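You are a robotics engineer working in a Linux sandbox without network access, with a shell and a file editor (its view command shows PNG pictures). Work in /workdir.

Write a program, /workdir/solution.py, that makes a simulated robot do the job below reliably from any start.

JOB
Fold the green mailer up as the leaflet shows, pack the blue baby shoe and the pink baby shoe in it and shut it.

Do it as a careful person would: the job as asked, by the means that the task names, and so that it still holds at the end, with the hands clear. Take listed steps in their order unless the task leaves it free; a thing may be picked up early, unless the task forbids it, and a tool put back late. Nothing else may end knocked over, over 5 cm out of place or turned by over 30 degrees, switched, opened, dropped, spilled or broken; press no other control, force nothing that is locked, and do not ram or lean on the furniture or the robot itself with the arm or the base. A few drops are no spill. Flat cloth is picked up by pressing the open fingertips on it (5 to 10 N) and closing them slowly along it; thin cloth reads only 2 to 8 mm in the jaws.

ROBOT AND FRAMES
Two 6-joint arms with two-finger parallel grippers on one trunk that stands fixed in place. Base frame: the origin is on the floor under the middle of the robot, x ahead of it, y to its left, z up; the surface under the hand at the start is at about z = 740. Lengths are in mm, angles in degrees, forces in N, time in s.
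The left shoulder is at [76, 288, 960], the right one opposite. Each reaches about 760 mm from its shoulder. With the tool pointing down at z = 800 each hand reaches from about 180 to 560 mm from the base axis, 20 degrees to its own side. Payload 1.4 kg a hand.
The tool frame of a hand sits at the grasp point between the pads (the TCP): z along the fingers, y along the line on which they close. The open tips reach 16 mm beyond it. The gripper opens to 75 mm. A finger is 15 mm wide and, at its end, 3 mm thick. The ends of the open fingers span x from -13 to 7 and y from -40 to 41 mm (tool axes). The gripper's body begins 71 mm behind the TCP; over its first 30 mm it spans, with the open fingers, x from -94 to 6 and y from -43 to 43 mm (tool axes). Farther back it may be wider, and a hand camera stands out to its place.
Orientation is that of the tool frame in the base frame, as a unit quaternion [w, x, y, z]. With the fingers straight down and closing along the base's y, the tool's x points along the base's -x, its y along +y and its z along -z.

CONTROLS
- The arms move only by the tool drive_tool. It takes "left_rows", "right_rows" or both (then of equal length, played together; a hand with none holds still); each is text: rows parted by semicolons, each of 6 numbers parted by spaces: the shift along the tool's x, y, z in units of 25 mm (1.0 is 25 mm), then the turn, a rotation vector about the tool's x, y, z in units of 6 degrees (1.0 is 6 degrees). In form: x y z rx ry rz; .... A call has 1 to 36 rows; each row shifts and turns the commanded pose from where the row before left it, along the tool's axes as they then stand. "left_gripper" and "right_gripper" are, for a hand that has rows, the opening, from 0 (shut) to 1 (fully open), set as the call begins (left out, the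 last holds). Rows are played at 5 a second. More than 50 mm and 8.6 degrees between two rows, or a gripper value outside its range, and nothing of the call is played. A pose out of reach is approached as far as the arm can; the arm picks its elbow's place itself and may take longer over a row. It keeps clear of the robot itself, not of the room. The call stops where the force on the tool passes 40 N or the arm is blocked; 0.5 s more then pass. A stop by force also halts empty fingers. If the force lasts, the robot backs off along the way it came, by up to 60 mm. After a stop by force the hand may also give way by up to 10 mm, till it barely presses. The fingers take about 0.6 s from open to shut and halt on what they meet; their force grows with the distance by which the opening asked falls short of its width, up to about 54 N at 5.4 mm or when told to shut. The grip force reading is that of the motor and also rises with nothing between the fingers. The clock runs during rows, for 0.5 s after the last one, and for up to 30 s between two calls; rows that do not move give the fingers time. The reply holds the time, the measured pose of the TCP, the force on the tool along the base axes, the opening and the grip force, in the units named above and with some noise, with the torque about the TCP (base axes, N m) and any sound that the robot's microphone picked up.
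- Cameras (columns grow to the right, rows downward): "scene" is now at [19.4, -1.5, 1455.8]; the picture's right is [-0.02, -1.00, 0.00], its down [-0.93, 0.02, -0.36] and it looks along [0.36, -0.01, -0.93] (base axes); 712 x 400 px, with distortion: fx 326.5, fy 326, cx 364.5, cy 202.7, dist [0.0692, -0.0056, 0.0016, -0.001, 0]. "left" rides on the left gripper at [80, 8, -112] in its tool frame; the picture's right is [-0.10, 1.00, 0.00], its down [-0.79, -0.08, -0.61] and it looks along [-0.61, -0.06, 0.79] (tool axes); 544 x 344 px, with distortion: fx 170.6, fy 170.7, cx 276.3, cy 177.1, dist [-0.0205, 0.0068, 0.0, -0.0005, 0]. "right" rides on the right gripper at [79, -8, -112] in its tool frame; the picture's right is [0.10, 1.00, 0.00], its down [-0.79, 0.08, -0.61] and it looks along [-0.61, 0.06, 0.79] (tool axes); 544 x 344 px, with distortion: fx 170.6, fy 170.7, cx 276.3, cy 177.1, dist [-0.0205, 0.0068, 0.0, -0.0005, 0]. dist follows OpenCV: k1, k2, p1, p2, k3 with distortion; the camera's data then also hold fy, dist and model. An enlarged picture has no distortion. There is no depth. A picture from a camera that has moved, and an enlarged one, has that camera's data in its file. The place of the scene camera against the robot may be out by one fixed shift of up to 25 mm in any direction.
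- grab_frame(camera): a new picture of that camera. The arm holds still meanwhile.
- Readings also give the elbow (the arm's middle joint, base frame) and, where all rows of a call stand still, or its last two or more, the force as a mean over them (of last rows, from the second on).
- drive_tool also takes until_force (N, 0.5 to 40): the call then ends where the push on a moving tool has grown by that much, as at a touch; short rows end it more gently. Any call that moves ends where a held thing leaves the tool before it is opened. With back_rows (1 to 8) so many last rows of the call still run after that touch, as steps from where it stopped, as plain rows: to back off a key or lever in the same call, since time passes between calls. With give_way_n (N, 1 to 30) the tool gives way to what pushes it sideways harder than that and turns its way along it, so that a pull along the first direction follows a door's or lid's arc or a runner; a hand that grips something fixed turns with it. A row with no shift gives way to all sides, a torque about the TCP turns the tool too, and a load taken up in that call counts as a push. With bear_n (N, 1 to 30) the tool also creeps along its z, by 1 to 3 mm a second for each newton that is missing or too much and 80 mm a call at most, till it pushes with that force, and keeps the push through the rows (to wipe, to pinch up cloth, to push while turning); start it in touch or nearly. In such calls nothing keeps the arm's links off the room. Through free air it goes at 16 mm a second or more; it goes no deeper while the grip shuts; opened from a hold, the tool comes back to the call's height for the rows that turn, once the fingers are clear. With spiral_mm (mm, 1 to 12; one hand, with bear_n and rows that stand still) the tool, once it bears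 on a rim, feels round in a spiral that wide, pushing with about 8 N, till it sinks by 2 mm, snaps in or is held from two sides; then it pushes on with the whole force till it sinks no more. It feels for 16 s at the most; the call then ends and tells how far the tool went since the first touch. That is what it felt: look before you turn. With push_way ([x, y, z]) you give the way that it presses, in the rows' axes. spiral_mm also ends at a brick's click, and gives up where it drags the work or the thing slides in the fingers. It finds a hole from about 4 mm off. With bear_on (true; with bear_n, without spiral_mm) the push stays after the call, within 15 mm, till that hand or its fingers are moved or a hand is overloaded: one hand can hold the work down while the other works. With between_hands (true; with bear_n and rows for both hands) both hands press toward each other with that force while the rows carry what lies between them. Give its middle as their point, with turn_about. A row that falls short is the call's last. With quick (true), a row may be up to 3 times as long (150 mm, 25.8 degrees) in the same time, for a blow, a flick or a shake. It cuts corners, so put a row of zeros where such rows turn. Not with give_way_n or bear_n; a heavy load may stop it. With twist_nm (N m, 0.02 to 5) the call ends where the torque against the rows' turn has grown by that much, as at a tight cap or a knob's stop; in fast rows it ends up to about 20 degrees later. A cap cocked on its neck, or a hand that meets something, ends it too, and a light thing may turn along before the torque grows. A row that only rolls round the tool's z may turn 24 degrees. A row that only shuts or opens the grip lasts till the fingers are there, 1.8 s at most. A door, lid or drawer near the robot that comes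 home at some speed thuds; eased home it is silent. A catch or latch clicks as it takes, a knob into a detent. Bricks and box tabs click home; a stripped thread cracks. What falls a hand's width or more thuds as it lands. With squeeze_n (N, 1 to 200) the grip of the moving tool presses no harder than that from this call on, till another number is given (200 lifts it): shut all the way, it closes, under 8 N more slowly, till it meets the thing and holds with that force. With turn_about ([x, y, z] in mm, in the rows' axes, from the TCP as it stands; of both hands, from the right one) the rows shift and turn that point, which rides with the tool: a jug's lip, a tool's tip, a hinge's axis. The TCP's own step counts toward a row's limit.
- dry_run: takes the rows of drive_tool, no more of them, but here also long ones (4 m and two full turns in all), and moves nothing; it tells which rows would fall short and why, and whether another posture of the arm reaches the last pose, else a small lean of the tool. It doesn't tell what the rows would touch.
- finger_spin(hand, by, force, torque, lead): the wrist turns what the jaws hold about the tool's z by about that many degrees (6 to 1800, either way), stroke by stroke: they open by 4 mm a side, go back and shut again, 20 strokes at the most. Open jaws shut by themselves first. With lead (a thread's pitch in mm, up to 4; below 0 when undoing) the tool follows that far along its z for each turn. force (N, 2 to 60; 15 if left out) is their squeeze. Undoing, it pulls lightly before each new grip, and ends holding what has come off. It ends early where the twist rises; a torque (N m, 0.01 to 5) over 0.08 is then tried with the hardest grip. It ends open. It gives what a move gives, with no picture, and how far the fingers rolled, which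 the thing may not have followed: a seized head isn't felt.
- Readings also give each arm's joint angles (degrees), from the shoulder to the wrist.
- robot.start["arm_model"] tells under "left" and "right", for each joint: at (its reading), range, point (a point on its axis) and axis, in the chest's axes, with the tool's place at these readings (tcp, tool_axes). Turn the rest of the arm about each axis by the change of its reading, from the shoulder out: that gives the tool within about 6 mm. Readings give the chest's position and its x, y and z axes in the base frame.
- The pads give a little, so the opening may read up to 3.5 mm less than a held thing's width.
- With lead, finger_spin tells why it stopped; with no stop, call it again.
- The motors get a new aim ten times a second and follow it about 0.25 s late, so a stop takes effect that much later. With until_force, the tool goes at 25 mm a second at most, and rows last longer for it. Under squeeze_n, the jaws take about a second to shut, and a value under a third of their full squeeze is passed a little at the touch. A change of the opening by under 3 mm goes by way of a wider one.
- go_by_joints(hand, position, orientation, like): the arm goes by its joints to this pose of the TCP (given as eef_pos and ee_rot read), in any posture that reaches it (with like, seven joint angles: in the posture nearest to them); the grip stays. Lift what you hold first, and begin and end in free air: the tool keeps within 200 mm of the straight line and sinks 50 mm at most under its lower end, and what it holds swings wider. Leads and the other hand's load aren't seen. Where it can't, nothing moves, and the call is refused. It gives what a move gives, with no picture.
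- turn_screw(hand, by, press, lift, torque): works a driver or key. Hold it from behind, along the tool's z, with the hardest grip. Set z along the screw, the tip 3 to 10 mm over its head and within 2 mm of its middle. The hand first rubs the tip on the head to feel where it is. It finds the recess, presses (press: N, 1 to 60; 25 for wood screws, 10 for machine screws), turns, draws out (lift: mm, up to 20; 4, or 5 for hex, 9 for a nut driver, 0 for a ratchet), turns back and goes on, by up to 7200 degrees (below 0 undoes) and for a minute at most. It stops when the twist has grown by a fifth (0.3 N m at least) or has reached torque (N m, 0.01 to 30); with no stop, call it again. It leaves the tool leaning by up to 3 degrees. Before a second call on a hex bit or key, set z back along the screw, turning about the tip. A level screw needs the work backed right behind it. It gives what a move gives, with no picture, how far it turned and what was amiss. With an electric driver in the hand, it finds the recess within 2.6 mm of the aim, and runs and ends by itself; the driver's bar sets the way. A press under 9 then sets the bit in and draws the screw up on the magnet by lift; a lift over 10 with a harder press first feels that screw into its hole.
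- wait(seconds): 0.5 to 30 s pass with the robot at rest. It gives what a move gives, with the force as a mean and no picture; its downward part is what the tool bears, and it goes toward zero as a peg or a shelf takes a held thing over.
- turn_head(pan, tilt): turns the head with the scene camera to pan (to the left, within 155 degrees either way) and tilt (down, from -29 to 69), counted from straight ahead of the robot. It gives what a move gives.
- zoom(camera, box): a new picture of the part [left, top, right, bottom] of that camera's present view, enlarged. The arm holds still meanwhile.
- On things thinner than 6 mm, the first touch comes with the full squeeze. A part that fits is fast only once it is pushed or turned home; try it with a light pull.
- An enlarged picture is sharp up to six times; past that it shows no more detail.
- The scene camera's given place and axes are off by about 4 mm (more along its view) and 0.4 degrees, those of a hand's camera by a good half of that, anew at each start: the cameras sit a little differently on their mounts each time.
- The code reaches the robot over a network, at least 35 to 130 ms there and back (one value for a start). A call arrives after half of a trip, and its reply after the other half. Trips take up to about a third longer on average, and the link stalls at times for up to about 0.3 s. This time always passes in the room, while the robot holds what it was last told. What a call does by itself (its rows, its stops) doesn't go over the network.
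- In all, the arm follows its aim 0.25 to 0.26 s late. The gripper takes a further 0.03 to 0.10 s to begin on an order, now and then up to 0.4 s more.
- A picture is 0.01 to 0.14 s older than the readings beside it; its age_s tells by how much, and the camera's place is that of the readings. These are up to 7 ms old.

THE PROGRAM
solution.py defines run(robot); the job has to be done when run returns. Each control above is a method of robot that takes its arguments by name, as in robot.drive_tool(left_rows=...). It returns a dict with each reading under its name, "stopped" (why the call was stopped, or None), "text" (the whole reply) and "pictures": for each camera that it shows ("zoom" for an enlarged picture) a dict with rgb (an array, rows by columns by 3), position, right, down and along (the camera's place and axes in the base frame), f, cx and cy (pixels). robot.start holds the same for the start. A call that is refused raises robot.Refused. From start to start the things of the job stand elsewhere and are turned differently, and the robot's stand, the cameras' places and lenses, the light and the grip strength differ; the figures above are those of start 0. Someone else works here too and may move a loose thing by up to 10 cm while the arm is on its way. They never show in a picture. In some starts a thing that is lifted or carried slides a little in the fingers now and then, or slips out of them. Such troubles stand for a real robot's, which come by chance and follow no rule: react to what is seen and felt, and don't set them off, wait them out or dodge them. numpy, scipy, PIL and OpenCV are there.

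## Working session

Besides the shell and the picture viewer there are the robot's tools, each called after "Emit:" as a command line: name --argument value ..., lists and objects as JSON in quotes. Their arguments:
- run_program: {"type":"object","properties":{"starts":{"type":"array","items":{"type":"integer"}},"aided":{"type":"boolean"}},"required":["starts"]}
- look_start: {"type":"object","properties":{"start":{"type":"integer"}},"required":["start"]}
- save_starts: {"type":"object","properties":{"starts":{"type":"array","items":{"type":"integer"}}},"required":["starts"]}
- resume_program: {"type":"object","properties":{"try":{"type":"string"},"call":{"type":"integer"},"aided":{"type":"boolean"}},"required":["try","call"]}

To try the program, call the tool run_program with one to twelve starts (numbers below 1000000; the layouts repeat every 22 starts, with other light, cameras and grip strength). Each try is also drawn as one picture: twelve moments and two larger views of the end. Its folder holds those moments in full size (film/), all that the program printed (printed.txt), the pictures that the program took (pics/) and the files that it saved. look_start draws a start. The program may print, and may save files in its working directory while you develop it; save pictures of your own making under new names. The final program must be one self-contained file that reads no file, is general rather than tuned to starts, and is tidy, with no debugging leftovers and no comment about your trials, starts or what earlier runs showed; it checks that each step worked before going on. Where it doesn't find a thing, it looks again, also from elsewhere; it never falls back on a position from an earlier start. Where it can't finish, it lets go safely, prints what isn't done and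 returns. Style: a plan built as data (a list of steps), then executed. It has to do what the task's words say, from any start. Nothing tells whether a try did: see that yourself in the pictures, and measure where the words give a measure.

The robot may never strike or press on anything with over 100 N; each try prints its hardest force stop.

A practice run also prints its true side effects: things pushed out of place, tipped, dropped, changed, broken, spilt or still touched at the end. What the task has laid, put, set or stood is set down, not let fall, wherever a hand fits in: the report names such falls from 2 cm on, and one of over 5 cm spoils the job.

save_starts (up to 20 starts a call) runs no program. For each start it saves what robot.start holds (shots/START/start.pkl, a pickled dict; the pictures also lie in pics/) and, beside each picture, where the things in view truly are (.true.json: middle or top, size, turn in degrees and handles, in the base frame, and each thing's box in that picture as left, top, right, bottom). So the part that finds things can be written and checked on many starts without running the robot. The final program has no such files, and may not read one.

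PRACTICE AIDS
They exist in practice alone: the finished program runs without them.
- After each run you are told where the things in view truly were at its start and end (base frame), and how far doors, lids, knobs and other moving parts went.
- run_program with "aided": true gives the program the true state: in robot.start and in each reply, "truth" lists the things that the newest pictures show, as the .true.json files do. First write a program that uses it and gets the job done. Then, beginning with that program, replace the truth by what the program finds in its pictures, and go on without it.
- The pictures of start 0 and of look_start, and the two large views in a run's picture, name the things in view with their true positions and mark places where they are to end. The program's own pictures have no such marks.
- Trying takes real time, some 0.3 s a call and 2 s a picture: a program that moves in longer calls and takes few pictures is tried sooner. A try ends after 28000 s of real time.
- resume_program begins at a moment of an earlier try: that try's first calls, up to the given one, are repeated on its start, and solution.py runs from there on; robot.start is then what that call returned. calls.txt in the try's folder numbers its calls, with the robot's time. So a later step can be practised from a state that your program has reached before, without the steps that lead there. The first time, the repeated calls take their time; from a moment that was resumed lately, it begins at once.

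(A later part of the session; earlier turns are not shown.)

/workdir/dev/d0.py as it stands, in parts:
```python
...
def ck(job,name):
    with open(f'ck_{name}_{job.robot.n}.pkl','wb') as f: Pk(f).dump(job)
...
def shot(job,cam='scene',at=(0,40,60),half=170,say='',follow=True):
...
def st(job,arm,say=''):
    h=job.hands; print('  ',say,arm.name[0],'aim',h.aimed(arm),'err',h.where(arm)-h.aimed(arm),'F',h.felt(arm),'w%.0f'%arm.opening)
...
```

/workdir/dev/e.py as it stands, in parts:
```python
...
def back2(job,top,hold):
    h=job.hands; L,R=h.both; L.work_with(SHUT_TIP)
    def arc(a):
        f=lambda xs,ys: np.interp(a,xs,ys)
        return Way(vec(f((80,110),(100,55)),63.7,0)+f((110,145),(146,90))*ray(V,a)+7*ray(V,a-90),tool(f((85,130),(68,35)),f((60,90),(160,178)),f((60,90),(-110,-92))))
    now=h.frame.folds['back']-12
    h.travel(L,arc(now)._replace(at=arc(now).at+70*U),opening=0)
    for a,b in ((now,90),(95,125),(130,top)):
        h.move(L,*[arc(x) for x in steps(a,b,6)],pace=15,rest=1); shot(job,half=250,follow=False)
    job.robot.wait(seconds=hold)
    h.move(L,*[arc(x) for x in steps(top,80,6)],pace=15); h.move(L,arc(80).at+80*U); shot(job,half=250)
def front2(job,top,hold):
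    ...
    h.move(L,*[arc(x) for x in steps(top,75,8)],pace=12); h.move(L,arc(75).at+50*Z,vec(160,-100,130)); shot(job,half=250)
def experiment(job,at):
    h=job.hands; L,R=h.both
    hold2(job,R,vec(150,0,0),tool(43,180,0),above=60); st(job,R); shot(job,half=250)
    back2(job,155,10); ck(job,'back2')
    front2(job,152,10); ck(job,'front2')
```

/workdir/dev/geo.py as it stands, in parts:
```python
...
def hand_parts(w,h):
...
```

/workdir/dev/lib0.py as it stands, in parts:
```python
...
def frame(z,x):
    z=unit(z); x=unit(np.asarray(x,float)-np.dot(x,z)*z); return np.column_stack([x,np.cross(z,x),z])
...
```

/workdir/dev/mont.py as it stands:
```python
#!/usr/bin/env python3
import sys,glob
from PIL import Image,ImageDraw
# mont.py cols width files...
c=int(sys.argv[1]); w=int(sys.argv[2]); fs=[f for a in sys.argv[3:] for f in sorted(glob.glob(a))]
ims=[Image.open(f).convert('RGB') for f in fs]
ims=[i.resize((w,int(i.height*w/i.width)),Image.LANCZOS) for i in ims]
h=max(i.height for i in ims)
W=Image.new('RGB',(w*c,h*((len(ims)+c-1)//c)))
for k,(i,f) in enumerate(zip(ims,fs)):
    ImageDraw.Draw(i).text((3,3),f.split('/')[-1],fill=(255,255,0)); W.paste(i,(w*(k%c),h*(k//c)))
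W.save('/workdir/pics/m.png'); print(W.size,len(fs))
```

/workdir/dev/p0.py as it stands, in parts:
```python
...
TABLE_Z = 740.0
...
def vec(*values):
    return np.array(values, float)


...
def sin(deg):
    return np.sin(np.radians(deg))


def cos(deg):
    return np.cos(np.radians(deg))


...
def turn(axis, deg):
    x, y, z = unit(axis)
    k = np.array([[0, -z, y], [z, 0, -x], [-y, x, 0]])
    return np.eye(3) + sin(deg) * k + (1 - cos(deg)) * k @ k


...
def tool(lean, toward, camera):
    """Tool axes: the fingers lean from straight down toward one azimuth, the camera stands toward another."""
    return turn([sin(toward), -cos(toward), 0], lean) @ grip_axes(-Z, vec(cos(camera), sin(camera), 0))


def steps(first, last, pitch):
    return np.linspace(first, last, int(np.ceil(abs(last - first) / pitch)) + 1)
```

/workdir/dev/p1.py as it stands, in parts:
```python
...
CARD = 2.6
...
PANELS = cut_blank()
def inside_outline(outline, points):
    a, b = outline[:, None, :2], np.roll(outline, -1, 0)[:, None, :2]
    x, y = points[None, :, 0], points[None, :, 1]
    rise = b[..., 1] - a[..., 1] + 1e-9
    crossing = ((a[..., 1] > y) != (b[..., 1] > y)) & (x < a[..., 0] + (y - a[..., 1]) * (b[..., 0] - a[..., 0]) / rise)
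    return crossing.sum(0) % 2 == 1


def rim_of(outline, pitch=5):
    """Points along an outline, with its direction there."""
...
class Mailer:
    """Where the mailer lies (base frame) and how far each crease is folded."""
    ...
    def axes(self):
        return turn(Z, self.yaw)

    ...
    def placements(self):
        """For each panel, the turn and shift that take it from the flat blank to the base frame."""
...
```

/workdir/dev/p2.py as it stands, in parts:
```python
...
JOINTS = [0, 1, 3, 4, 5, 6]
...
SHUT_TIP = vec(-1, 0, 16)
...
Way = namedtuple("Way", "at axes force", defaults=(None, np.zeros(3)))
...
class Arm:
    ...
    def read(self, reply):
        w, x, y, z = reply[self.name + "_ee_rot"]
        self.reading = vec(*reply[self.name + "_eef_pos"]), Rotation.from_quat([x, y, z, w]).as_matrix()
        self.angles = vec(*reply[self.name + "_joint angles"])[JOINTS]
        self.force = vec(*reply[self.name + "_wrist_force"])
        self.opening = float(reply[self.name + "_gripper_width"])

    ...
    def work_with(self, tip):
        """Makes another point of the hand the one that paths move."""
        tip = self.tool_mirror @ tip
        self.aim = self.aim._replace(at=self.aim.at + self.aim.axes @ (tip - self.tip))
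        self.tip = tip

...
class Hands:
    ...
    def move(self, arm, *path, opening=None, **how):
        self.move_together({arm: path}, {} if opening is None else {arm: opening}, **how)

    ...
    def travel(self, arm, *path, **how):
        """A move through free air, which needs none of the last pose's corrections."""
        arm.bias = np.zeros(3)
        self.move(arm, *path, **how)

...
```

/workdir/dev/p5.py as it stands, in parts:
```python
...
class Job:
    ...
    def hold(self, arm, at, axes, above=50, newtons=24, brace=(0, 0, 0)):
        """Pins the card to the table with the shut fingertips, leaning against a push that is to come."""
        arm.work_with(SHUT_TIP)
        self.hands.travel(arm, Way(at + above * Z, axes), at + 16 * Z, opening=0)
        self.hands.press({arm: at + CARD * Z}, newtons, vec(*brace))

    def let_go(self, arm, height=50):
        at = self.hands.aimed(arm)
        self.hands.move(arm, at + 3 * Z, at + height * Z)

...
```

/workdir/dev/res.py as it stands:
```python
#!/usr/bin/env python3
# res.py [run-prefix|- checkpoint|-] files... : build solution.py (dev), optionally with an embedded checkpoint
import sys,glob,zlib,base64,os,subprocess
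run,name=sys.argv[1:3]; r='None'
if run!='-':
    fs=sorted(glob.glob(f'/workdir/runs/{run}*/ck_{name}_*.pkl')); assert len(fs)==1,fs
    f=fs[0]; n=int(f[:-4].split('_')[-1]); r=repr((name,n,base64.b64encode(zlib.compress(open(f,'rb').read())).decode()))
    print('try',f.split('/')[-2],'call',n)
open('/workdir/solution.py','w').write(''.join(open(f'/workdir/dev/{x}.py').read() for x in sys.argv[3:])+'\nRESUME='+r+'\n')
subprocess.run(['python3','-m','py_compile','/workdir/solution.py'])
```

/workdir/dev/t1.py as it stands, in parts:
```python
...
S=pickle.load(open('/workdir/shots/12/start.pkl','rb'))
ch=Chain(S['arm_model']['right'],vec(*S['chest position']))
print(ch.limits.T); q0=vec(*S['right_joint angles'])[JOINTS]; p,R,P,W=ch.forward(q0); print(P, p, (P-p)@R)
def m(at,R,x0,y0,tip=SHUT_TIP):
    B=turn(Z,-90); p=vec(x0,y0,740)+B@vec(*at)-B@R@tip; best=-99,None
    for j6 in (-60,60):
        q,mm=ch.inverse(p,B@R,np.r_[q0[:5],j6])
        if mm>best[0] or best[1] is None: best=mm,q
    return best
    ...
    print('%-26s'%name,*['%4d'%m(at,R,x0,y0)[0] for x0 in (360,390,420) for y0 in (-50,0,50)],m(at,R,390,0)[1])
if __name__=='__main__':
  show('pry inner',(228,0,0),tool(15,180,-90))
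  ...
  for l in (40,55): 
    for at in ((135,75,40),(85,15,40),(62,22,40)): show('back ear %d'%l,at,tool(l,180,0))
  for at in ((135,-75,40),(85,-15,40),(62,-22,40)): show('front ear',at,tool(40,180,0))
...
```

View /workdir/pics/m.png

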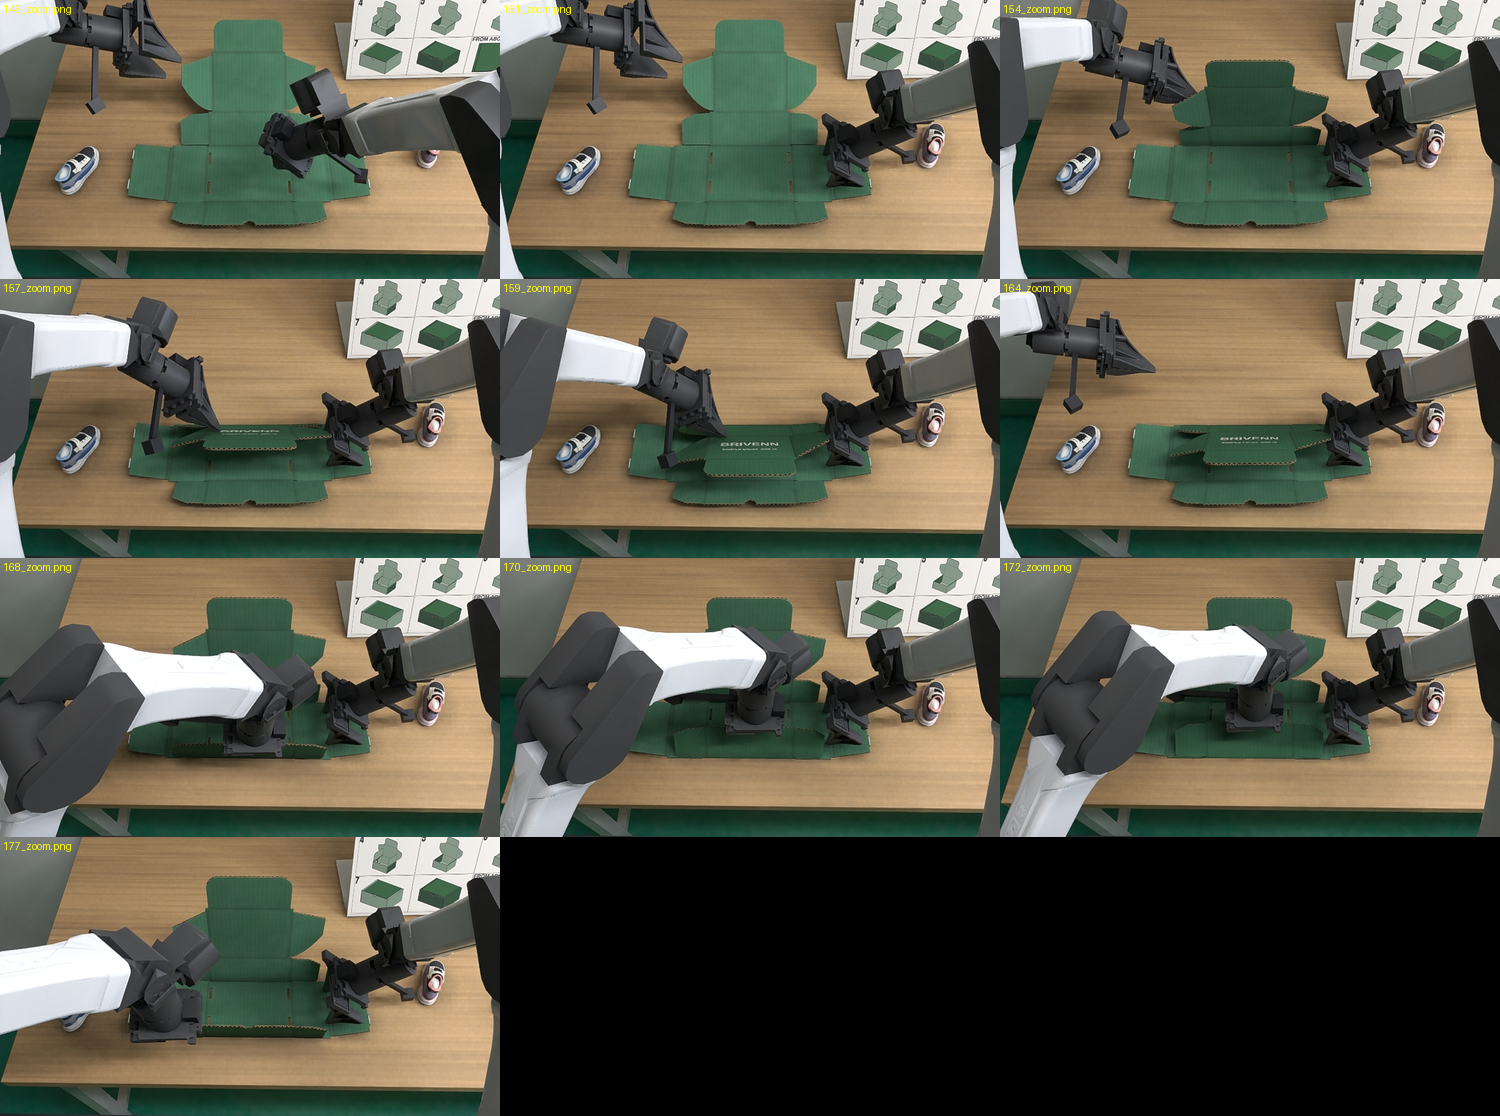

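```bash
cd /workdir/dev; cat > t5.py <<'E'
# offline clearance: clr(at,axes,w,folds,skip,tip) -> (mm, hand part, panel); own frame of the right hand
exec(open('/workdir/dev/t1.py').read().split('print(ch.limits.T);')[0]); q0=vec(*S['right_joint angles'])[JOINTS]
exec('def m('+open('/workdir/dev/t1.py').read().split('def m(')[1].split('if __name__')[0])
exec(open('/workdir/dev/p1.py').read()); A=vec; rot=turn; exec(open('/workdir/dev/geo.py').read())
def ray(out,deg): return cos(deg)*out+sin(deg)*Z
G=np.array([(x,y,CARD/2) for x in np.arange(-240,240,4.) for y in np.arange(-140,330,4.)])
PTS={n:np.vstack([G[inside_outline(p.outline,G)],rim_of(p.outline,2)[0]]) for n,p in PANELS.items()}
HC={}
def hulls(w):
    if w not in HC: HC[w]={n:(ConvexHull(p).equations,p) for n,p in hand_parts(w,'right').items()}
    return HC[w]
def clr(at,axes,w,folds,skip=(),tip=SHUT_TIP,only=None):
    M=Mailer(0,0,0); M.folds.update(folds); o=vec(*at)-axes@tip; best=(999,'','')
    for n,(R,s) in M.placements().items():
        if n in skip or (only and n not in only): continue
        P=(PTS[n]@R.T+s-TABLE_Z*Z-o)@axes
        for k,(E,_) in hulls(w).items(): best=min(best,(round(float((P@E[:,:3].T+E[:,3]).max(1).min())-1.3,1),k,n))
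    if not only and 'table' not in skip:
        for k,(_,p) in hulls(w).items():
            if k[-1]!='0': best=min(best,(round(float((p@axes.T+o)[:,2].min()),1),k,'table'))
    return best
def ik(at,axes,tip=SHUT_TIP): return int(min(m(at,axes,402+dx,dy,tip)[0] for dx,dy in ((-8,-15),(8,15),(8,-15))))
def rep(say,at,axes,w,folds,skip=(),tip=SHUT_TIP):
    print('%-14s'%say,vec(*at),'ik',ik(at,axes,tip),clr(at,axes,w,folds,skip,tip),*[clr(at,axes,w,folds,(),tip,only=[s])[:2] for s in skip if s!='table'][:1])
E
cat > /tmp/a.py <<'E'
exec(open('t5.py').read())
F={'front':88,'back':88,'right inner':15,'left inner':15,'right wing':16}
for p in (0,20,45,70,90,120,150,165):
    f=lambda xs,ys: np.interp(p,xs,ys)
    d=cos(p)*U-sin(p)*V; n=sin(p)*U+cos(p)*V
    tw=f((20,130),(178,135)); T=tool(f((70,140),(62,48)),tw,tw+90)
    rep('back ear %d'%p,vec(84.2,65,42)+46*d+7*n,T,0,{**F,'right back ear':p},['right back ear'])
for p in (0,20,45,70,90,120,150,165):
    d=cos(p)*U+sin(p)*V; n=sin(p)*U-cos(p)*V
    rep('front ear %d'%p,vec(84.2,-65,46)+46*d+8*n,tool(30,180,0),0,{**F,'right back ear':88,'right front ear':p},['right front ear'])
for a in (90,110,120,135,150):
    rep('holder %d'%a,(150,0,3),tool(32,180,-90),0,{'back':a,'front':30,'right inner':14},['right outer','right top'])
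    rep('holder2 %d'%a,(153,0,3),tool(43,180,0),70,{'back':a,'front':30,'right inner':14},['right outer','right top'])
E
python3 /tmp/a.py
```

```text
back ear 0     [130.  72.  42.] ik 26 (20.4, 'body', 'right inner') (-2.1, 'f+0')
back ear 20    [130.  56.  42.] ik 26 (20.3, 'body', 'right inner') (-0.3, 'f+0')
back ear 45    [122.  37.  42.] ik 28 (20.8, 'body', 'right inner') (0.4, 'f+0')
back ear 70    [107.  24.  42.] ik 34 (21.0, 'body', 'right inner') (1.4, 'f+0')
back ear 90    [91. 19. 42.] ik 38 (16.6, 'body', 'right wing') (1.2, 'f+0')
back ear 120   [67. 22. 42.] ik 34 (3.8, 'body', 'right wing') (2.6, 'f+0')
back ear 150   [48. 36. 42.] ik 39 (-7.5, 'body2', 'right wing') (2.6, 'f+0')
back ear 165   [42. 46. 42.] ik 42 (-11.3, 'body2', 'right wing') (1.1, 'f+0')
front ear 0    [130. -73.  46.] ik 40 (29.8, 'f+0', 'right outer') (-0.3, 'f-0')
front ear 20   [130. -57.  46.] ik 44 (29.8, 'f+0', 'right outer') (-2.2, 'f-0')
front ear 45   [122. -38.  46.] ik 49 (26.5, 'f+0', 'front') (-2.9, 'f-0')
front ear 70   [107. -25.  46.] ik 51 (26.6, 'f-0', 'right back ear') (-2.5, 'f-0')
front ear 90   [ 92. -19.  46.] ik 53 (19.5, 'f-0', 'right back ear') (-2.0, 'f+0')
front ear 120  [ 68. -21.  46.] ik 57 (18.9, 'f-0', 'right back ear') (-1.9, 'f+0')
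front ear 150  [ 48. -35.  46.] ik 57 (13.7, 'f+1', 'front') (-0.3, 'f+0')
front ear 165  [ 42. -45.  46.] ik 55 (5.0, 'f+1', 'front') (1.0, 'f+0')
holder 90      [150.   0.   3.] ik 56 (9.2, 'f-0', 'right inner') (-0.9, 'f-0')
holder2 90     [153.   0.   3.] ik 36 (1.4, 'body', 'right wing') (-2.1, 'f+0')
holder 110     [150.   0.   3.] ik 56 (9.2, 'f-0', 'right inner') (-0.9, 'f-0')
holder2 110    [153.   0.   3.] ik 36 (0.9, 'body', 'right wing') (-2.1, 'f+0')
holder 120     [150.   0.   3.] ik 56 (9.2, 'f-0', 'right inner') (-0.9, 'f-0')
holder2 120    [153.   0.   3.] ik 36 (1.3, 'body', 'right wing') (-2.1, 'f+0')
holder 135     [150.   0.   3.] ik 56 (9.2, 'f-0', 'right inner') (-0.9, 'f-0')
holder2 135    [153.   0.   3.] ik 36 (3.5, 'f+0', 'right inner') (-2.1, 'f+0')
holder 150     [150.   0.   3.] ik 56 (8.6, 'f+0', 'right back ear') (-0.9, 'f-0')
holder2 150    [153.   0.   3.] ik 36 (3.5, 'f+0', 'right inner') (-2.1, 'f+0')
```

```bash
cd /workdir/dev; cat > /tmp/a.py <<'E'
exec(open('t5.py').read())
F={'front':88,'back':90,'right inner':15,'left inner':15,'right wing':20,'lid':2}
for p in (90,125,162):
    d=cos(p)*U-sin(p)*V; n=sin(p)*U+cos(p)*V; at=vec(84.2,64,42)+46*d+7*n; res=[]
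    for lam in (35,45,55):
        for tw in (100,115,130,145):
            for cam in (-150,-135,-120,-90,-60,-30,0):
                T=tool(lam,tw,cam); c=clr(at,T,0,{**F,'right back ear':p},['right back ear'])
                if c[0]>6: res.append((c[0],lam,tw,cam,ik(at,T),clr(at,T,0,{**F,'right back ear':p},only=['right back ear'])[0]))
    print(p,len(res)); print(sorted([r for r in res if r[4]>10 and r[3]<=-90])[::-1][:12]); print(sorted([r for r in res if r[4]>10 and r[3]>-90])[::-1][:8])
E
time python3 /tmp/a.py
```

```text
90 26
[(16.2, 55, 100, -90, 27, 1.7), (15.6, 55, 115, -90, 25, 2.1), (15.2, 55, 145, -135, 34, 1.0), (13.5, 55, 130, -120, 27, 1.3), (12.7, 45, 145, -150, 33, 0.4), (12.0, 55, 145, -120, 35, 1.3), (9.3, 55, 130, -135, 26, 1.3), (9.1, 45, 130, -135, 32, 1.0), (7.8, 55, 115, -120, 23, 0.8), (7.4, 45, 130, -150, 30, 0.1), (7.4, 45, 100, -90, 36, 1.3), (7.4, 45, 100, -120, 32, -1.1)]
[(15.5, 35, 130, 0, 41, -4.1), (15.0, 45, 145, 0, 34, -1.2), (11.2, 35, 115, -30, 44, -4.1), (11.1, 35, 115, 0, 41, -3.7), (10.0, 35, 100, 0, 45, -4.4), (10.0, 35, 100, -30, 48, -4.5), (9.6, 45, 130, -30, 34, -2.7), (9.5, 55, 145, 0, 26, 0.9)]
125 17
[(16.7, 55, 100, -90, 33, 1.5), (9.2, 45, 100, -120, 37, 2.2), (8.9, 55, 115, -90, 29, 2.3), (7.5, 55, 145, -150, 26, 2.2), (6.6, 45, 100, -90, 41, 0.7)]
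[(16.1, 35, 130, 0, 45, -1.6), (13.3, 35, 115, 0, 47, -2.6), (11.9, 45, 145, 0, 38, 1.0), (10.2, 45, 100, -60, 44, -2.1), (10.2, 35, 100, 0, 51, -3.7), (10.0, 35, 100, -30, 54, -4.2), (8.5, 45, 130, -30, 38, 1.1), (8.1, 35, 115, -30, 50, -3.0)]
162 14
[(9.5, 55, 100, -120, 36, 2.1), (9.4, 55, 100, -90, 40, 1.7)]
[(13.4, 35, 100, 0, 59, 1.8), (13.0, 35, 115, 0, 54, 1.6), (12.6, 45, 115, 0, 44, 1.8), (12.5, 45, 130, 0, 42, 2.3), (10.6, 45, 100, 0, 50, 1.9), (9.6, 45, 100, -30, 52, 0.7), (9.5, 55, 130, -30, 36, 2.1), (8.4, 55, 100, -60, 43, 1.9)]
real	0m12.053s
user	0m11.763s
sys	0m0.152s
```

```bash
cd /workdir/dev; cat > /tmp/a.py <<'E'
exec(open('t5.py').read())
F={'front':88,'back':90,'right inner':15,'left inner':15,'right wing':20,'lid':2}
for p in (-8,0,15,30,45,60,75,90,120,150,165):
    f=lambda xs,ys: np.interp(p,xs,ys)
    d=cos(p)*U-sin(p)*V; n=sin(p)*U+cos(p)*V
    tw=f((0,75),(176,125)); T=tool(f((40,100),(60,36)),tw,f((0,75),(-10,-5)))
    rep('back ear %d'%p,vec(84.2,64,f((40,100),(48,42)))+f((0,60),(50,46))*d+8*n,T,0,{**F,'right back ear':max(p,0)},['right back ear'])
E
time python3 /tmp/a.py
```

```text
back ear -8    [133.  79.  48.] ik 28 (18.5, 'f+2', 'right wing') (7.1, 'f+0')
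back ear 0     [134.  72.  48.] ik 28 (18.7, 'f+1', 'right wing') (1.1, 'f+0')
back ear 15    [134.  59.  48.] ik 32 (15.1, 'f+1', 'right wing') (1.5, 'f+0')
back ear 30    [130.  47.  48.] ik 38 (11.4, 'f-1', 'right wing') (-0.6, 'f+0')
back ear 45    [123.  36.  48.] ik 28 (12.5, 'body', 'right wing') (-2.3, 'f+0')
back ear 60    [114.  28.  46.] ik 26 (18.5, 'body', 'right wing') (-3.5, 'f+0')
back ear 75    [104.  22.  44.] ik 29 (9.2, 'body', 'right front ear') (-3.7, 'f+0')
back ear 90    [92. 18. 43.] ik 36 (9.0, 'body', 'right front ear') (-3.9, 'f+0')
back ear 120   [68. 20. 42.] ik 44 (12.6, 'body', 'right front ear') (-1.2, 'f-0')
back ear 150   [48. 34. 42.] ik 50 (15.4, 'body', 'right wing') (1.6, 'f-0')
back ear 165   [42. 44. 42.] ik 53 (10.9, 'body', 'right wing') (2.2, 'f-0')
real	0m2.469s
user	0m2.153s
sys	0m0.153s
```

```bash
cd /workdir/dev; python3 - <<'E'
s=open('e.py').read()
s=s[:s.index('def experiment')]
s=s.replace("h.travel(L,arc(now)._replace(at=arc(now).at+70*U),opening=0)","h.travel(L,vec(200,0,150),arc(now)._replace(at=arc(now).at+70*U),opening=0)")
s=s.replace("((now,90),(95,125),(130,top))","((now,125),(130,top))")
s+='''
def ear(job,arm,s,top,hold):
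    h=job.hands; arm.work_with(SHUT_TIP); name=arm.name+(' back ear' if s>0 else ' front ear')
    wall=h.frame.folds['back' if s>0 else 'front']
    def arc(p):
        f=lambda xs,ys: np.interp(p,xs,ys)
        d=cos(p)*U-s*sin(p)*V; n=sin(p)*U+s*cos(p)*V
        T=tool(f((40,100),(60,36)),f((0,75),(176,125)),f((0,75),(-10,-5))) if s>0 else tool(25,180,0)
        z=f((40,100),(48,42)) if s>0 else 46
        return Way(vec(84.2,s*(63.7+z*cos(wall)),z)+f((0,60),(50,46))*d+7*n,T,-2*n*min(1,max(0,p/15)))
    a=arc(-12)
    if s>0: h.travel(arm,Way(vec(200,20,130),a.axes),vec(185,85,70),a,opening=0)
    else: h.travel(arm,Way(a.at+60*Z,a.axes),a,opening=0)
    for a,b in ((-12,90),(95,top)):
        h.move(arm,*[arc(x) for x in steps(a,b,10)],pace=12,rest=1); shot(job,half=200,follow=False)
    job.robot.wait(seconds=hold)
    h.move(arm,*[arc(x) for x in steps(top,70,10)],pace=12); h.move(arm,arc(70).at+vec(70,-15*s,50)); shot(job,half=200)
def experiment(job,at):
    h=job.hands; L,R=h.both
    job.let_go(R,50); job.hold(R,vec(148,0,0),tool(32,180,-90),newtons=28); st(job,R); shot(job,half=250)
    back2(job,160,10); ck(job,'back2')
    front2(job,160,10); ck(job,'front2')
    ear(job,L,1,155,10); ck(job,'earLB'); ear(job,L,-1,155,10); ck(job,'earsL')
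'''
open('e.py','w').write(s)
E
./res.py 039 front2 p0 p1 p2 p3 p5 d0 e
```

```text
try 039_start12 call 143
```

Emit:
resume_program --try "039_start12" --call 143 --aided true

```text
start 12: the program ran to its end; ended at 365 s after 42 calls; force stops 0; side effects: shoe mailer right side is still touched; picture: runs/040_start12/film.png
truly, at the start (base frame, mm): green mailer middle [386.0, -37.0, 741.0], turned -80.0 degrees; blue baby shoe middle [400.0, 349.0, 768.0], turned -22.0 degrees; green mailer inside top [390.0, -37.0, 743.0], turned -80.0 degrees; pink baby shoe middle [468.0, -381.0, 768.0], turned -26.0 degrees; green mailer right front ear middle [309.0, -167.0, 741.0], turned to -0.0 degrees (shut 90.0, open 0.0); green mailer left wall top middle [356.0, 125.0, 741.0], turned to 0.0 degrees (shut 90.0, open 0.0); green mailer left inner wall middle [349.0, 163.0, 741.0], turned to 0.0 degrees (shut 90.0, open 0.0); green mailer left outer wall middle [363.0, 86.0, 741.0], turned to -0.0 degrees (shut 90.0, open 0.0); green mailer left front ear middle [268.0, 57.0, 741.0], turned to -0.0 degrees (shut 90.0, open 0.0); green mailer front wall middle [288.0, -55.0, 741.0], turned to 0.0 degrees (shut 90.0, open 0.0); green mailer right outer wall middle [409.0, -160.0, 741.0], turned to 0.0 degrees (shut 90.0, open 0.0); green mailer right wall top middle [416.0, -199.0, 741.0], turned to 0.0 degrees (shut 90.0, open 0.0); green mailer right inner wall middle [423.0, -238.0, 741.0], turned to 0.0 degrees (shut 90.0, open 0.0); green mailer left back ear middle [463.0, 93.0, 741.0], turned to 0.0 degrees (shut 90.0, open 0.0); green mailer right back ear middle [504.0, -131.0, 741.0], turned to 0.0 degrees (shut 90.0, open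 0.0); green mailer back wall middle [485.0, -19.0, 741.0], turned to -0.0 degrees (shut 90.0, open 0.0)
truly, at the end (base frame, mm): green mailer middle [406.0, 5.0, 742.0], turned -90.0 degrees; blue baby shoe middle [400.0, 349.0, 768.0], turned -22.0 degrees; green mailer inside top [410.0, 5.0, 743.0], turned -90.0 degrees; pink baby shoe middle [468.0, -381.0, 768.0], turned -26.0 degrees; green mailer right wall top middle [405.0, -160.0, 741.0], turned to 1.3 degrees (shut 90.0, open 0.0); green mailer right outer wall middle [405.0, -120.0, 741.0], turned to 0.0 degrees (shut 90.0, open 0.0); green mailer right inner wall middle [405.0, -198.0, 751.0], turned to 13.7 degrees (shut 90.0, open 0.0); green mailer right front ear middle [334.0, -108.0, 776.0], turned to -14.0 degrees (shut 90.0, open 0.0); green mailer right back ear middle [481.0, -109.0, 775.0], turned to -8.6 degrees (shut 90.0, open 0.0); green mailer left inner wall middle [406.0, 208.0, 751.0], turned to 15.0 degrees (shut 90.0, open 0.0); green mailer left wall top middle [406.0, 170.0, 742.0], turned to 0.7 degrees (shut 90.0, open 0.0); green mailer left front ear middle [342.0, 119.0, 777.0], turned to 1.3 degrees (shut 90.0, open 0.0); green mailer left outer wall middle [406.0, 130.0, 742.0], turned to -0.3 degrees (shut 90.0, open 0.0); green mailer left lid wing middle [492.0, 109.0, 876.0], turned to 11.5 degrees (shut 90.0, open 0.0); green mailer left back ear middle [482.0, 118.0, 775.0], turned to -9.0 degrees (shut 90.0, open 0.0); green mailer right lid wing middle [502.0, -99.0, 874.0], turned to -11.4 degrees (shut 90.0, open 0.0)
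truly, parts that move: green mailer right front ear turns from 90 (shut) to 0 (open) degrees: -0 at the start, -30.1 to -0 on the way, -14 at the end; green mailer left wall top turns from 90 (shut) to 0 (open) degrees: 0 at the start, -0.1 to 0.8 on the way, 0.7 at the end; green mailer left inner wall turns from 90 (shut) to 0 (open) degrees: 0 at the start, 0 to 15.1 on the way, 15 at the end; green mailer left outer wall turns from 90 (shut) to 0 (open) degrees: -0 at the start, -6.8 to 0.1 on the way, -0.3 at the end; green mailer left front ear turns from 90 (shut) to 0 (open) degrees: -0 at the start, -30.1 to 11.1 on the way, 1.3 at the end; green mailer front wall turns from 90 (shut) to 0 (open) degrees: 0 at the start, 0 to 149 on the way, 128.5 at the end; green mailer right outer wall turns from 90 (shut) to 0 (open) degrees: 0 at the start, -0.1 to 2 on the way, 0 at the end; green mailer right wall top turns from 90 (shut) to 0 (open) degrees: 0 at the start, -0.1 to 2.5 on the way, 1.3 at the end
    r aim [148.   -0.    3.2] err [ 2.5 -5.2 -6.2] F [ 2.6  0.9 24.2] w0
 [149]  405,4,-90  bac=80 fro=82 LFear=-1 Linn=15 RBear=-1 RFear=-1 Rinn=14 Rtop=1 Rwin=-12 
 [152]  405,4,-90  bac=127 LBear=-1 LFear=-1 Lwin=16 lid=2 RBear=-1 RFear=-1 Rinn=14 Rtop=1 Rwin=-12 
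 [154]  405,5,-90  bac=142 fro=80 LBear=-9 LFear=-1 Lwin=11 lid=16 RBear=-9 RFear=-1 Rinn=14 Rtop=1 Rwin=-12 
 [158]  405,5,-90  bac=86 fro=78 LBear=-9 Linn=15 Lwin=11 RBear=-9 RFear=-1 Rinn=14 Rtop=1 Rwin=-11 
 [161]  405,5,-90  bac=86 fro=124 LBear=-9 LFear=-1 Lwin=11 lid=4 RBear=-9 RFear=-1 Rinn=14 Rtop=1 
 [163]  405,5,-90  bac=86 fro=143 LBear=-9 LFear=-10 Lwin=11 lid=4 RBear=-9 RFear=-10 Rinn=14 Rtop=1 
 [167]  405,5,-90  bac=86 fro=89 LFear=-14 Linn=15 Lwin=11 RBear=-9 RFear=-14 Rinn=14 Rtop=1 Rwin=-11 
 [170]  405,5,-90  bac=77 LBear=-9 LFear=-14 Linn=15 Lwin=11 RBear=-9 RFear=-14 Rinn=14 Rtop=1 
 [172]  405,5,-90  bac=77 fro=89 LBear=-9 LFear=-14 Lwin=11 lid=3 RBear=-9 RFear=-14 Rinn=14 Rtop=1 
 [176]  405,5,-90  LBear=-9 LFear=-14 Linn=15 Lwin=11 RBear=-9 RFear=-14 Rinn=14 Rtop=1 Rwin=-11 
 [179]  405,5,-90 tilt2 fro=127 LBear=-9 LFear=11 Linn=15 Lout=-7 Lwin=11 RBear=-9 RFear=-14 Rinn=14 Rout=2 Rtop=1 
 [181]  405,5,-90  bac=77 fro=109 LBear=-9 Linn=15 RBear=-9 RFear=-14 Rinn=14 Rtop=1 
 [185]  406,5,-90  LBear=-9 LFear=1 Linn=15 Lwin=12 RBear=-9 RFear=-14 Rinn=14 Rtop=1 Rwin=-11
```

```bash
cd /workdir; ls runs/040*/pics/*.png | tail -9 | tr '\n' ' '; dev/mont.py 3 520 $(ls runs/040*/pics/*.png | tail -9)
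```

```text
runs/040_start12/pics/199_zoom.png runs/040_start12/pics/201_zoom.png runs/040_start12/pics/206_zoom.png runs/040_start12/pics/209_zoom.png runs/040_start12/pics/211_zoom.png runs/040_start12/pics/216_zoom.png runs/040_start12/pics/219_zoom.png runs/040_start12/pics/221_zoom.png runs/040_start12/pics/226_zoom.png (1560, 870) 9
```

View /workdir/pics/m.png

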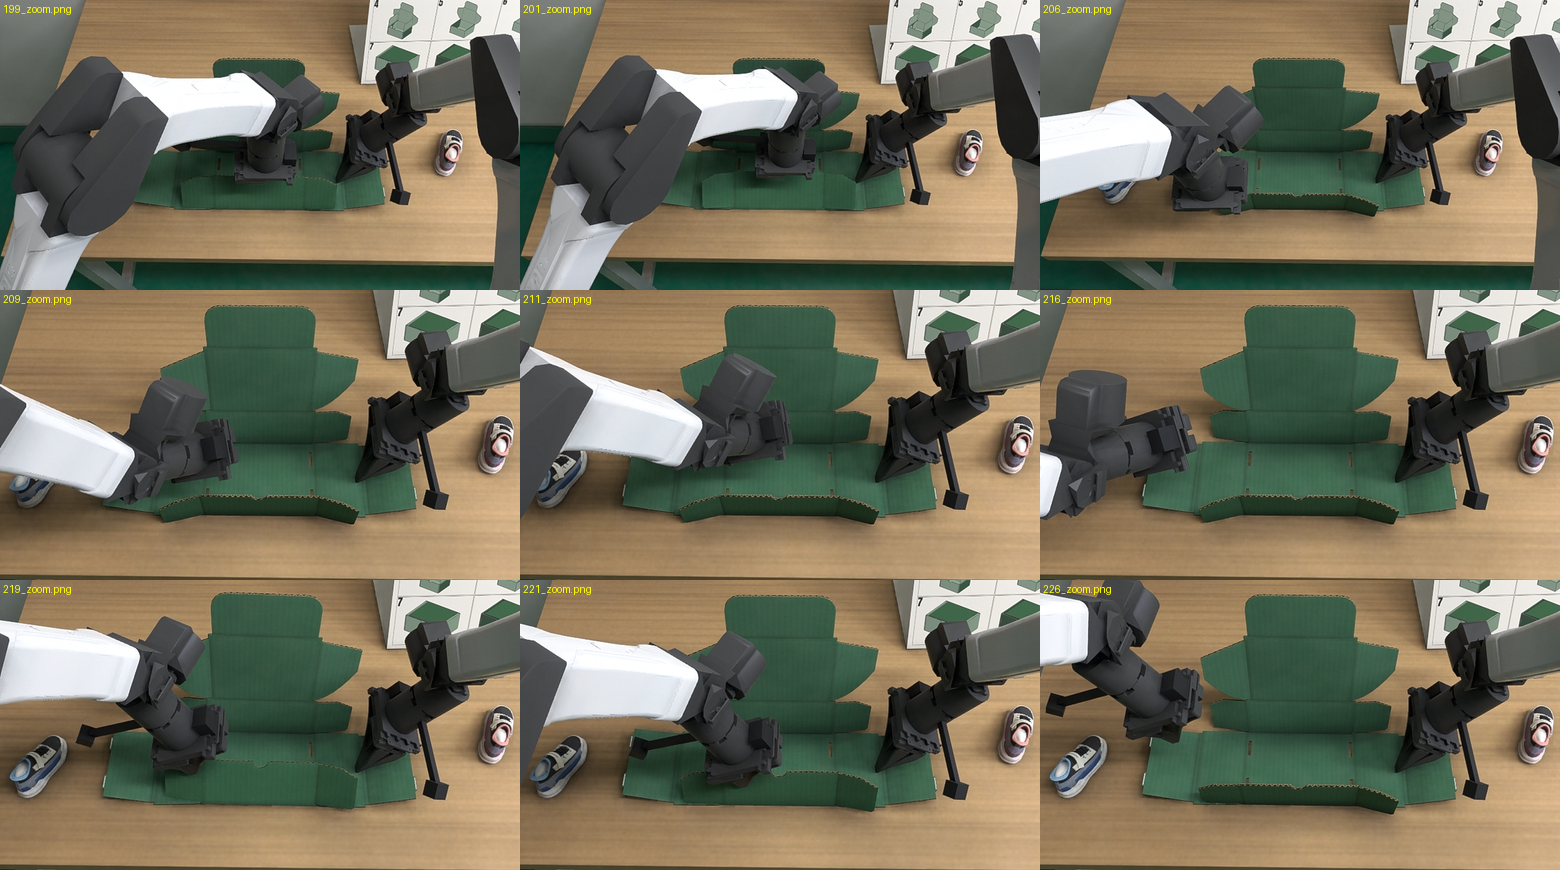

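```bash
cd /workdir/dev
cat >> t5.py <<'E'
def contact(at,axes,w,folds,n,tip=SHUT_TIP):
    M=Mailer(0,0,0); M.folds.update(folds); o=vec(*at)-axes@tip; R,s=M.placements()[n]; W=PTS[n]@R.T+s-TABLE_Z*Z; P=(W-o)@axes
    d=np.min([(P@E[:,:3].T+E[:,3]).max(1) for E,_ in hulls(w).values()],0); k=d.argmin(); return W[k]
E
cat > /tmp/a.py <<'E'
exec(open('t5.py').read())
F={'front':88,'back':88,'right inner':15,'left inner':15,'right wing':16,'lid':3}
for s,n in ((1,'right back ear'),(-1,'right front ear')):
  for p in (-25,0,20,45,70,90,120,150,160):
    f=lambda xs,ys: np.interp(p,xs,ys)
    d=cos(p)*U-s*sin(p)*V; nn=sin(p)*U+s*cos(p)*V
    tw=f((30,130),(180,150)) if s>0 else f((0,90),(172,172)); T=tool(56,tw,tw+90)
    at=vec(84.2,s*64,14)+f((0,60),(47,47))*d+7*nn; G={**F,n:p,**({'right back ear':88} if s<0 else {})}
    rep('%s %d'%(n[6:],p),at,T,0,G,[n]); print('      ',contact(at,T,0,G,n))
E
python3 /tmp/a.py | paste - -
```

```text
back ear -25   [124.  90.  14.] ik 32 (16.9, 'f-1', 'right outer') (-4.4, 'f+0')	       [138.  90.  27.]
back ear 0     [131.  71.  14.] ik 32 (5.3, 'body', 'right inner') (-1.7, 'f+0')	       [144.  65.  28.]
back ear 20    [131.  55.  14.] ik 32 (5.5, 'body', 'right inner') (-0.0, 'f+0')	       [129.  48.  14.]
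back ear 45    [122.  36.  14.] ik 32 (6.5, 'body', 'right inner') (0.8, 'f+0')	       [121.  28.  19.]
back ear 70    [107.  22.  14.] ik 34 (7.6, 'f-0', 'right outer') (0.8, 'f+0')	       [102.  15.  15.]
back ear 90    [91. 17. 14.] ik 38 (7.4, 'f-0', 'base') (2.2, 'f+0')	       [84. 12. 15.]
back ear 120   [67. 20. 14.] ik 42 (7.8, 'f-0', 'base') (3.8, 'f+0')	       [64. 30. 15.]
back ear 150   [47. 34. 14.] ik 45 (-2.4, 'body', 'right wing') (1.5, 'f+0')	       [50. 44. 18.]
back ear 160   [42. 41. 14.] ik 47 (-6.6, 'body', 'right wing') (-0.3, 'f+1')	       [84. 65. 48.]
front ear -25  [124. -90.  14.] ik 33 (4.5, 'body', 'right inner') (-4.5, 'f+0')	       [138. -90.  27.]
front ear 0    [131. -71.  14.] ik 32 (2.9, 'body', 'right inner') (-3.7, 'f+0')	       [144. -65.  26.]
front ear 20   [131. -55.  14.] ik 32 (2.9, 'body', 'right inner') (-3.4, 'f+0')	       [140. -44.  23.]
front ear 45   [122. -36.  14.] ik 33 (4.7, 'body', 'right inner') (0.7, 'f+0')	       [124. -25.  19.]
front ear 70   [107. -22.  14.] ik 33 (7.5, 'f-0', 'right outer') (2.8, 'f+0')	       [102. -15.  15.]
front ear 90   [ 91. -17.  14.] ik 34 (7.5, 'f-0', 'base') (3.0, 'f+0')	       [ 84. -24.  15.]
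front ear 120  [ 67. -20.  14.] ik 36 (-1.0, 'f+1', 'right back ear') (1.1, 'f+0')	       [ 62. -26.  15.]
front ear 150  [ 47. -34.  14.] ik 37 (-4.2, 'f+1', 'right back ear') (0.5, 'f+0')	       [ 46. -42.  10.]
front ear 160  [ 42. -41.  14.] ik 38 (-1.6, 'f+1', 'right back ear') (0.3, 'f+0')	       [ 43. -49.  14.]
```

```bash
cd /workdir/dev; cat > /tmp/a.py <<'E'
exec(open('t5.py').read())
F={'front':88,'back':89,'right inner':15,'right wing':16,'lid':3}
for k in list(PTS):
    if k.startswith('left') or k=='tuck': PTS[k]=PTS[k][:1]
for s,n,p in ((1,'right back ear',155),(-1,'right front ear',155),(-1,'right front ear',125)):
    d=cos(p)*U-s*sin(p)*V; nn=sin(p)*U+s*cos(p)*V; res=[]
    at=vec(84.2,s*64,15)+47*d+7*nn; G={**F,n:p,**({'right back ear':88} if s<0 else {})}
    for lam in (45,52,58,64):
      for tw in ((125,135,145,155) if s>0 else (160,170,180,190,200)):
        for roll in (-30,-15,0,15,30,90):
            T=tool(lam,tw,tw+90+roll); c=clr(at,T,0,G,[n,'base'])
            if c[0]>2: res.append((c[0],lam,tw,roll,ik(at,T),int(contact(at,T,0,G,n)[2]),c[2][-8:]))
    print(n,p); print(*sorted([r for r in res if r[4]>8 and r[5]<26])[::-1][:8],sep='\n')
E
time python3 /tmp/a.py
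```

```text
right back ear 155
(6.9, 45, 135, -30, 12, 17, 'ht inner')
(6.3, 52, 135, -15, 26, 13, 'ht inner')
(5.7, 58, 135, 0, 27, 17, 'ght wing')
(2.9, 45, 125, -15, 18, 18, 'ront ear')
(2.6, 52, 125, 0, 32, 17, 'ront ear')
right front ear 155
(3.5, 45, 160, 0, 39, 18, 'front')
(3.3, 52, 160, 0, 36, 18, 'front')
(3.2, 58, 160, 0, 34, 18, 'front')
(3.0, 64, 170, 15, 32, 18, 'back ear')
(3.0, 64, 160, 0, 28, 18, 'front')
(2.5, 45, 170, -30, 44, 18, 'front')
right front ear 125
(6.2, 64, 160, 30, 35, 14, 'back ear')
(5.7, 64, 160, 15, 36, 14, 'back ear')
(5.0, 58, 160, 30, 36, 14, 'back ear')
(4.7, 64, 160, 0, 35, 14, 'ht inner')
(4.1, 52, 160, -15, 38, 14, 'ht inner')
(4.0, 58, 160, 0, 37, 14, 'back ear')
(3.5, 45, 160, -30, 39, 14, 'ht inner')
(3.3, 45, 160, -15, 41, 14, 'back ear')
real	0m9.924s
user	0m9.289s
sys	0m0.155s
```

```bash
cd /workdir/dev; cat > /tmp/a.py <<'E'
exec(open('t5.py').read())
F={'front':88,'back':88,'right inner':15,'left inner':15,'right wing':16,'lid':3}
for s,n in ((1,'right back ear'),(-1,'right front ear')):
  for p in (-28,0,20,45,60,75,90,105,120,150,160):
    f=lambda xs,ys: np.interp(p,xs,ys)
    d=cos(p)*U-s*sin(p)*V; nn=sin(p)*U+s*cos(p)*V
    T=tool(f((70,120),(50,36)),f((15,60,110),(182,155,128)),f((15,60),(0,-12))) if s>0 else tool(f((70,120),(40,28)),f((30,120),(152,185)),f((30,120),(-15,0)))
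    at=vec(84.2,s*64,f((55,105),(16,42)))+48*d+7*nn; G={**F,n:max(p,-14),**({'right back ear':88} if s<0 else {'right front ear':-14})}
    rep('%s %d'%(n[6:],p),at,T,0,G,[n]); print('      ',contact(at,T,0,G,n))
E
python3 /tmp/a.py | paste - -
```

```text
back ear -28   [123.  93.  16.] ik 36 (1.2, 'body', 'right wing') (-1.0, 'f+1')	       [142.  80.  54.]
back ear 0     [132.  71.  16.] ik 35 (-1.3, 'body', 'right wing') (-6.2, 'f+1')	       [143.  66.  56.]
back ear 20    [132.  54.  16.] ik 38 (-1.4, 'body', 'right wing') (-4.2, 'f+1')	       [137.  47.  58.]
back ear 45    [123.  35.  16.] ik 44 (-5.8, 'body', 'right wing') (-4.8, 'f+1')	       [126.  24.  56.]
back ear 60    [114.  26.  19.] ik 38 (2.4, 'body', 'right wing') (-3.5, 'f+1')	       [114.  14.  55.]
back ear 75    [103.  19.  26.] ik 33 (12.1, 'f-0', 'right outer') (-3.1, 'f+0')	       [100.   8.  53.]
back ear 90    [91. 16. 34.] ik 34 (15.6, 'body', 'right front ear') (-2.7, 'f+0')	       [84.  6. 55.]
back ear 105   [79. 16. 42.] ik 38 (12.1, 'body', 'right front ear') (-1.5, 'f+0')	       [69.  9. 58.]
back ear 120   [66. 19. 42.] ik 45 (13.8, 'body', 'front') (-1.1, 'f-0')	       [58. 20. 61.]
back ear 150   [46. 34. 42.] ik 51 (15.2, 'body', 'lid') (1.5, 'f-0')	       [39. 39. 46.]
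back ear 160   [41. 41. 42.] ik 53 (10.3, 'body', 'lid') (2.2, 'f-0')	       [36. 48. 46.]
front ear -28  [123. -93.  16.] ik 15 (21.4, 'f+0', 'right outer') (8.3, 'f-1')	       [141. -80.  56.]
front ear 0    [132. -71.  16.] ik 20 (7.6, 'f+0', 'right outer') (-2.2, 'f-1')	       [129. -66.  64.]
front ear 20   [132. -54.  16.] ik 23 (6.4, 'f+0', 'right outer') (-2.3, 'f-1')	       [129. -49.  63.]
front ear 45   [123. -35.  16.] ik 31 (6.7, 'f+0', 'right outer') (-2.6, 'f-1')	       [121. -29.  62.]
front ear 60   [114. -26.  19.] ik 37 (8.7, 'f+0', 'right outer') (-2.2, 'f-1')	       [111. -20.  61.]
front ear 75   [103. -19.  26.] ik 43 (13.9, 'f+0', 'right outer') (-1.4, 'f-0')	       [ 98. -13.  60.]
front ear 90   [ 91. -16.  34.] ik 51 (14.5, 'f-0', 'right back ear') (-2.7, 'f+0')	       [ 84. -21.  66.]
front ear 105  [ 79. -16.  42.] ik 57 (14.2, 'f-0', 'right back ear') (-2.8, 'f+0')	       [ 72. -20.  64.]
front ear 120  [ 66. -19.  42.] ik 57 (14.1, 'f-1', 'right back ear') (-2.8, 'f+0')	       [ 58. -21.  62.]
front ear 150  [ 46. -34.  42.] ik 61 (15.4, 'f+1', 'front') (-0.7, 'f+0')	       [ 38. -39.  60.]
front ear 160  [ 41. -41.  42.] ik 60 (9.1, 'f+1', 'front') (0.1, 'f+0')	       [ 32. -47.  58.]
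```

```bash
cd /workdir/dev; cat > /tmp/a.py <<'E'
exec(open('t5.py').read())
F={'front':88,'back':89,'right inner':15,'left inner':15,'right wing':14,'lid':3}
def earangle(at,T,w,n):
    for p in range(40,180,2):
        if clr(at,T,w,{**F,n:p},only=[n])[0]>0: return p, contact(at,T,w,{**F,n:p},n)
for lam,tilt in ((15,12),(25,16),(8,16)):
  T=turn(U,tilt)@tool(lam,180,0)
  for u,z,w in ((128,110,30),(128,45,30),(100,45,30),(80,45,30),(62,45,30),(56,45,45),(50,45,60),(48,45,68)):
    at=vec(u,0,z); E=['right back ear','right front ear']
    print(lam,tilt,at,w,ik(at,T),clr(at,T,w,F,E),*[earangle(at,T,w,n) for n in E])
E
python3 /tmp/a.py
```

```text
15 12 [128.   0. 110.] 30 53 (22.2, 'f-2', 'right wing') (40, array([112.,  42.,  70.])) (40, array([117., -39.,  66.]))
15 12 [128.   0.  45.] 30 52 (16.2, 'f-1', 'right wing') (40, array([130.,  26.,  41.])) (40, array([129., -28.,  58.]))
15 12 [100.   0.  45.] 30 55 (15.1, 'f-1', 'right wing') (40, array([124.,  32.,  61.])) (40, array([120., -36.,  64.]))
15 12 [80.  0. 45.] 30 58 (17.1, 'f-1', 'right wing') (40, array([113.,  41.,  69.])) (40, array([107., -47.,  71.]))
15 12 [62.  0. 45.] 30 61 (19.8, 'f-1', 'right wing') (40, array([102.,  50.,  70.])) (40, array([ 96., -56.,  71.]))
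15 12 [56.  0. 45.] 45 62 (16.4, 'f+1', 'front') (40, array([96., 55., 71.])) (40, array([ 90., -62.,  72.]))
15 12 [50.  0. 45.] 60 63 (9.3, 'f+1', 'front') (40, array([88., 62., 72.])) (40, array([ 84., -66.,  71.]))
15 12 [48.  0. 45.] 68 63 (6.0, 'f+1', 'front') (40, array([85., 64., 72.])) (40, array([ 84., -66.,  71.]))
25 16 [128.   0. 110.] 30 49 (27.0, 'f-1', 'right wing') (40, array([129.,  27.,  57.])) (40, array([122., -34.,  62.]))
25 16 [128.   0.  45.] 30 43 (23.0, 'f-1', 'right wing') (40, array([130.,  26.,  43.])) (40, array([129., -28.,  58.]))
25 16 [100.   0.  45.] 30 45 (20.3, 'f-1', 'right wing') (40, array([125.,  31.,  60.])) (40, array([121., -35.,  63.]))
25 16 [80.  0. 45.] 30 48 (18.3, 'f-1', 'right wing') (40, array([114.,  40.,  68.])) (40, array([110., -44.,  70.]))
25 16 [62.  0. 45.] 30 50 (19.4, 'f+1', 'front') (40, array([104.,  48.,  70.])) (40, array([ 99., -54.,  71.]))
25 16 [56.  0. 45.] 45 51 (11.4, 'f+1', 'front') (40, array([98., 54., 71.])) (40, array([ 91., -60.,  71.]))
25 16 [50.  0. 45.] 60 52 (3.5, 'f+1', 'front') (40, array([90., 60., 71.])) (40, array([ 85., -66.,  72.]))
25 16 [48.  0. 45.] 68 52 (0.6, 'f+1', 'front') (40, array([87., 63., 72.])) (40, array([ 84., -66.,  71.]))
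8 16 [128.   0. 110.] 30 54 (24.3, 'f-2', 'right wing') (40, array([112.,  42.,  70.])) (40, array([121., -35.,  63.]))
8 16 [128.   0.  45.] 30 51 (21.9, 'f-1', 'right wing') (40, array([130.,  26.,  43.])) (40, array([129., -28.,  58.]))
8 16 [100.   0.  45.] 30 56 (21.0, 'f-1', 'right wing') (40, array([122.,  33.,  62.])) (40, array([116., -40.,  67.]))
8 16 [80.  0. 45.] 30 59 (21.2, 'f+1', 'front') (40, array([113.,  41.,  69.])) (40, array([102., -51.,  71.]))
8 16 [62.  0. 45.] 30 62 (20.2, 'f+1', 'front') (40, array([102.,  50.,  70.])) (40, array([ 91., -60.,  71.]))
8 16 [56.  0. 45.] 45 62 (13.0, 'f+1', 'front') (40, array([96., 55., 71.])) (40, array([ 85., -66.,  72.]))
8 16 [50.  0. 45.] 60 61 (6.3, 'f+1', 'front') (40, array([88., 62., 72.])) (40, array([ 84., -66.,  67.]))
8 16 [48.  0. 45.] 68 61 (2.8, 'f+1', 'front') (40, array([85., 64., 72.])) (40, array([ 84., -66.,  69.]))
```

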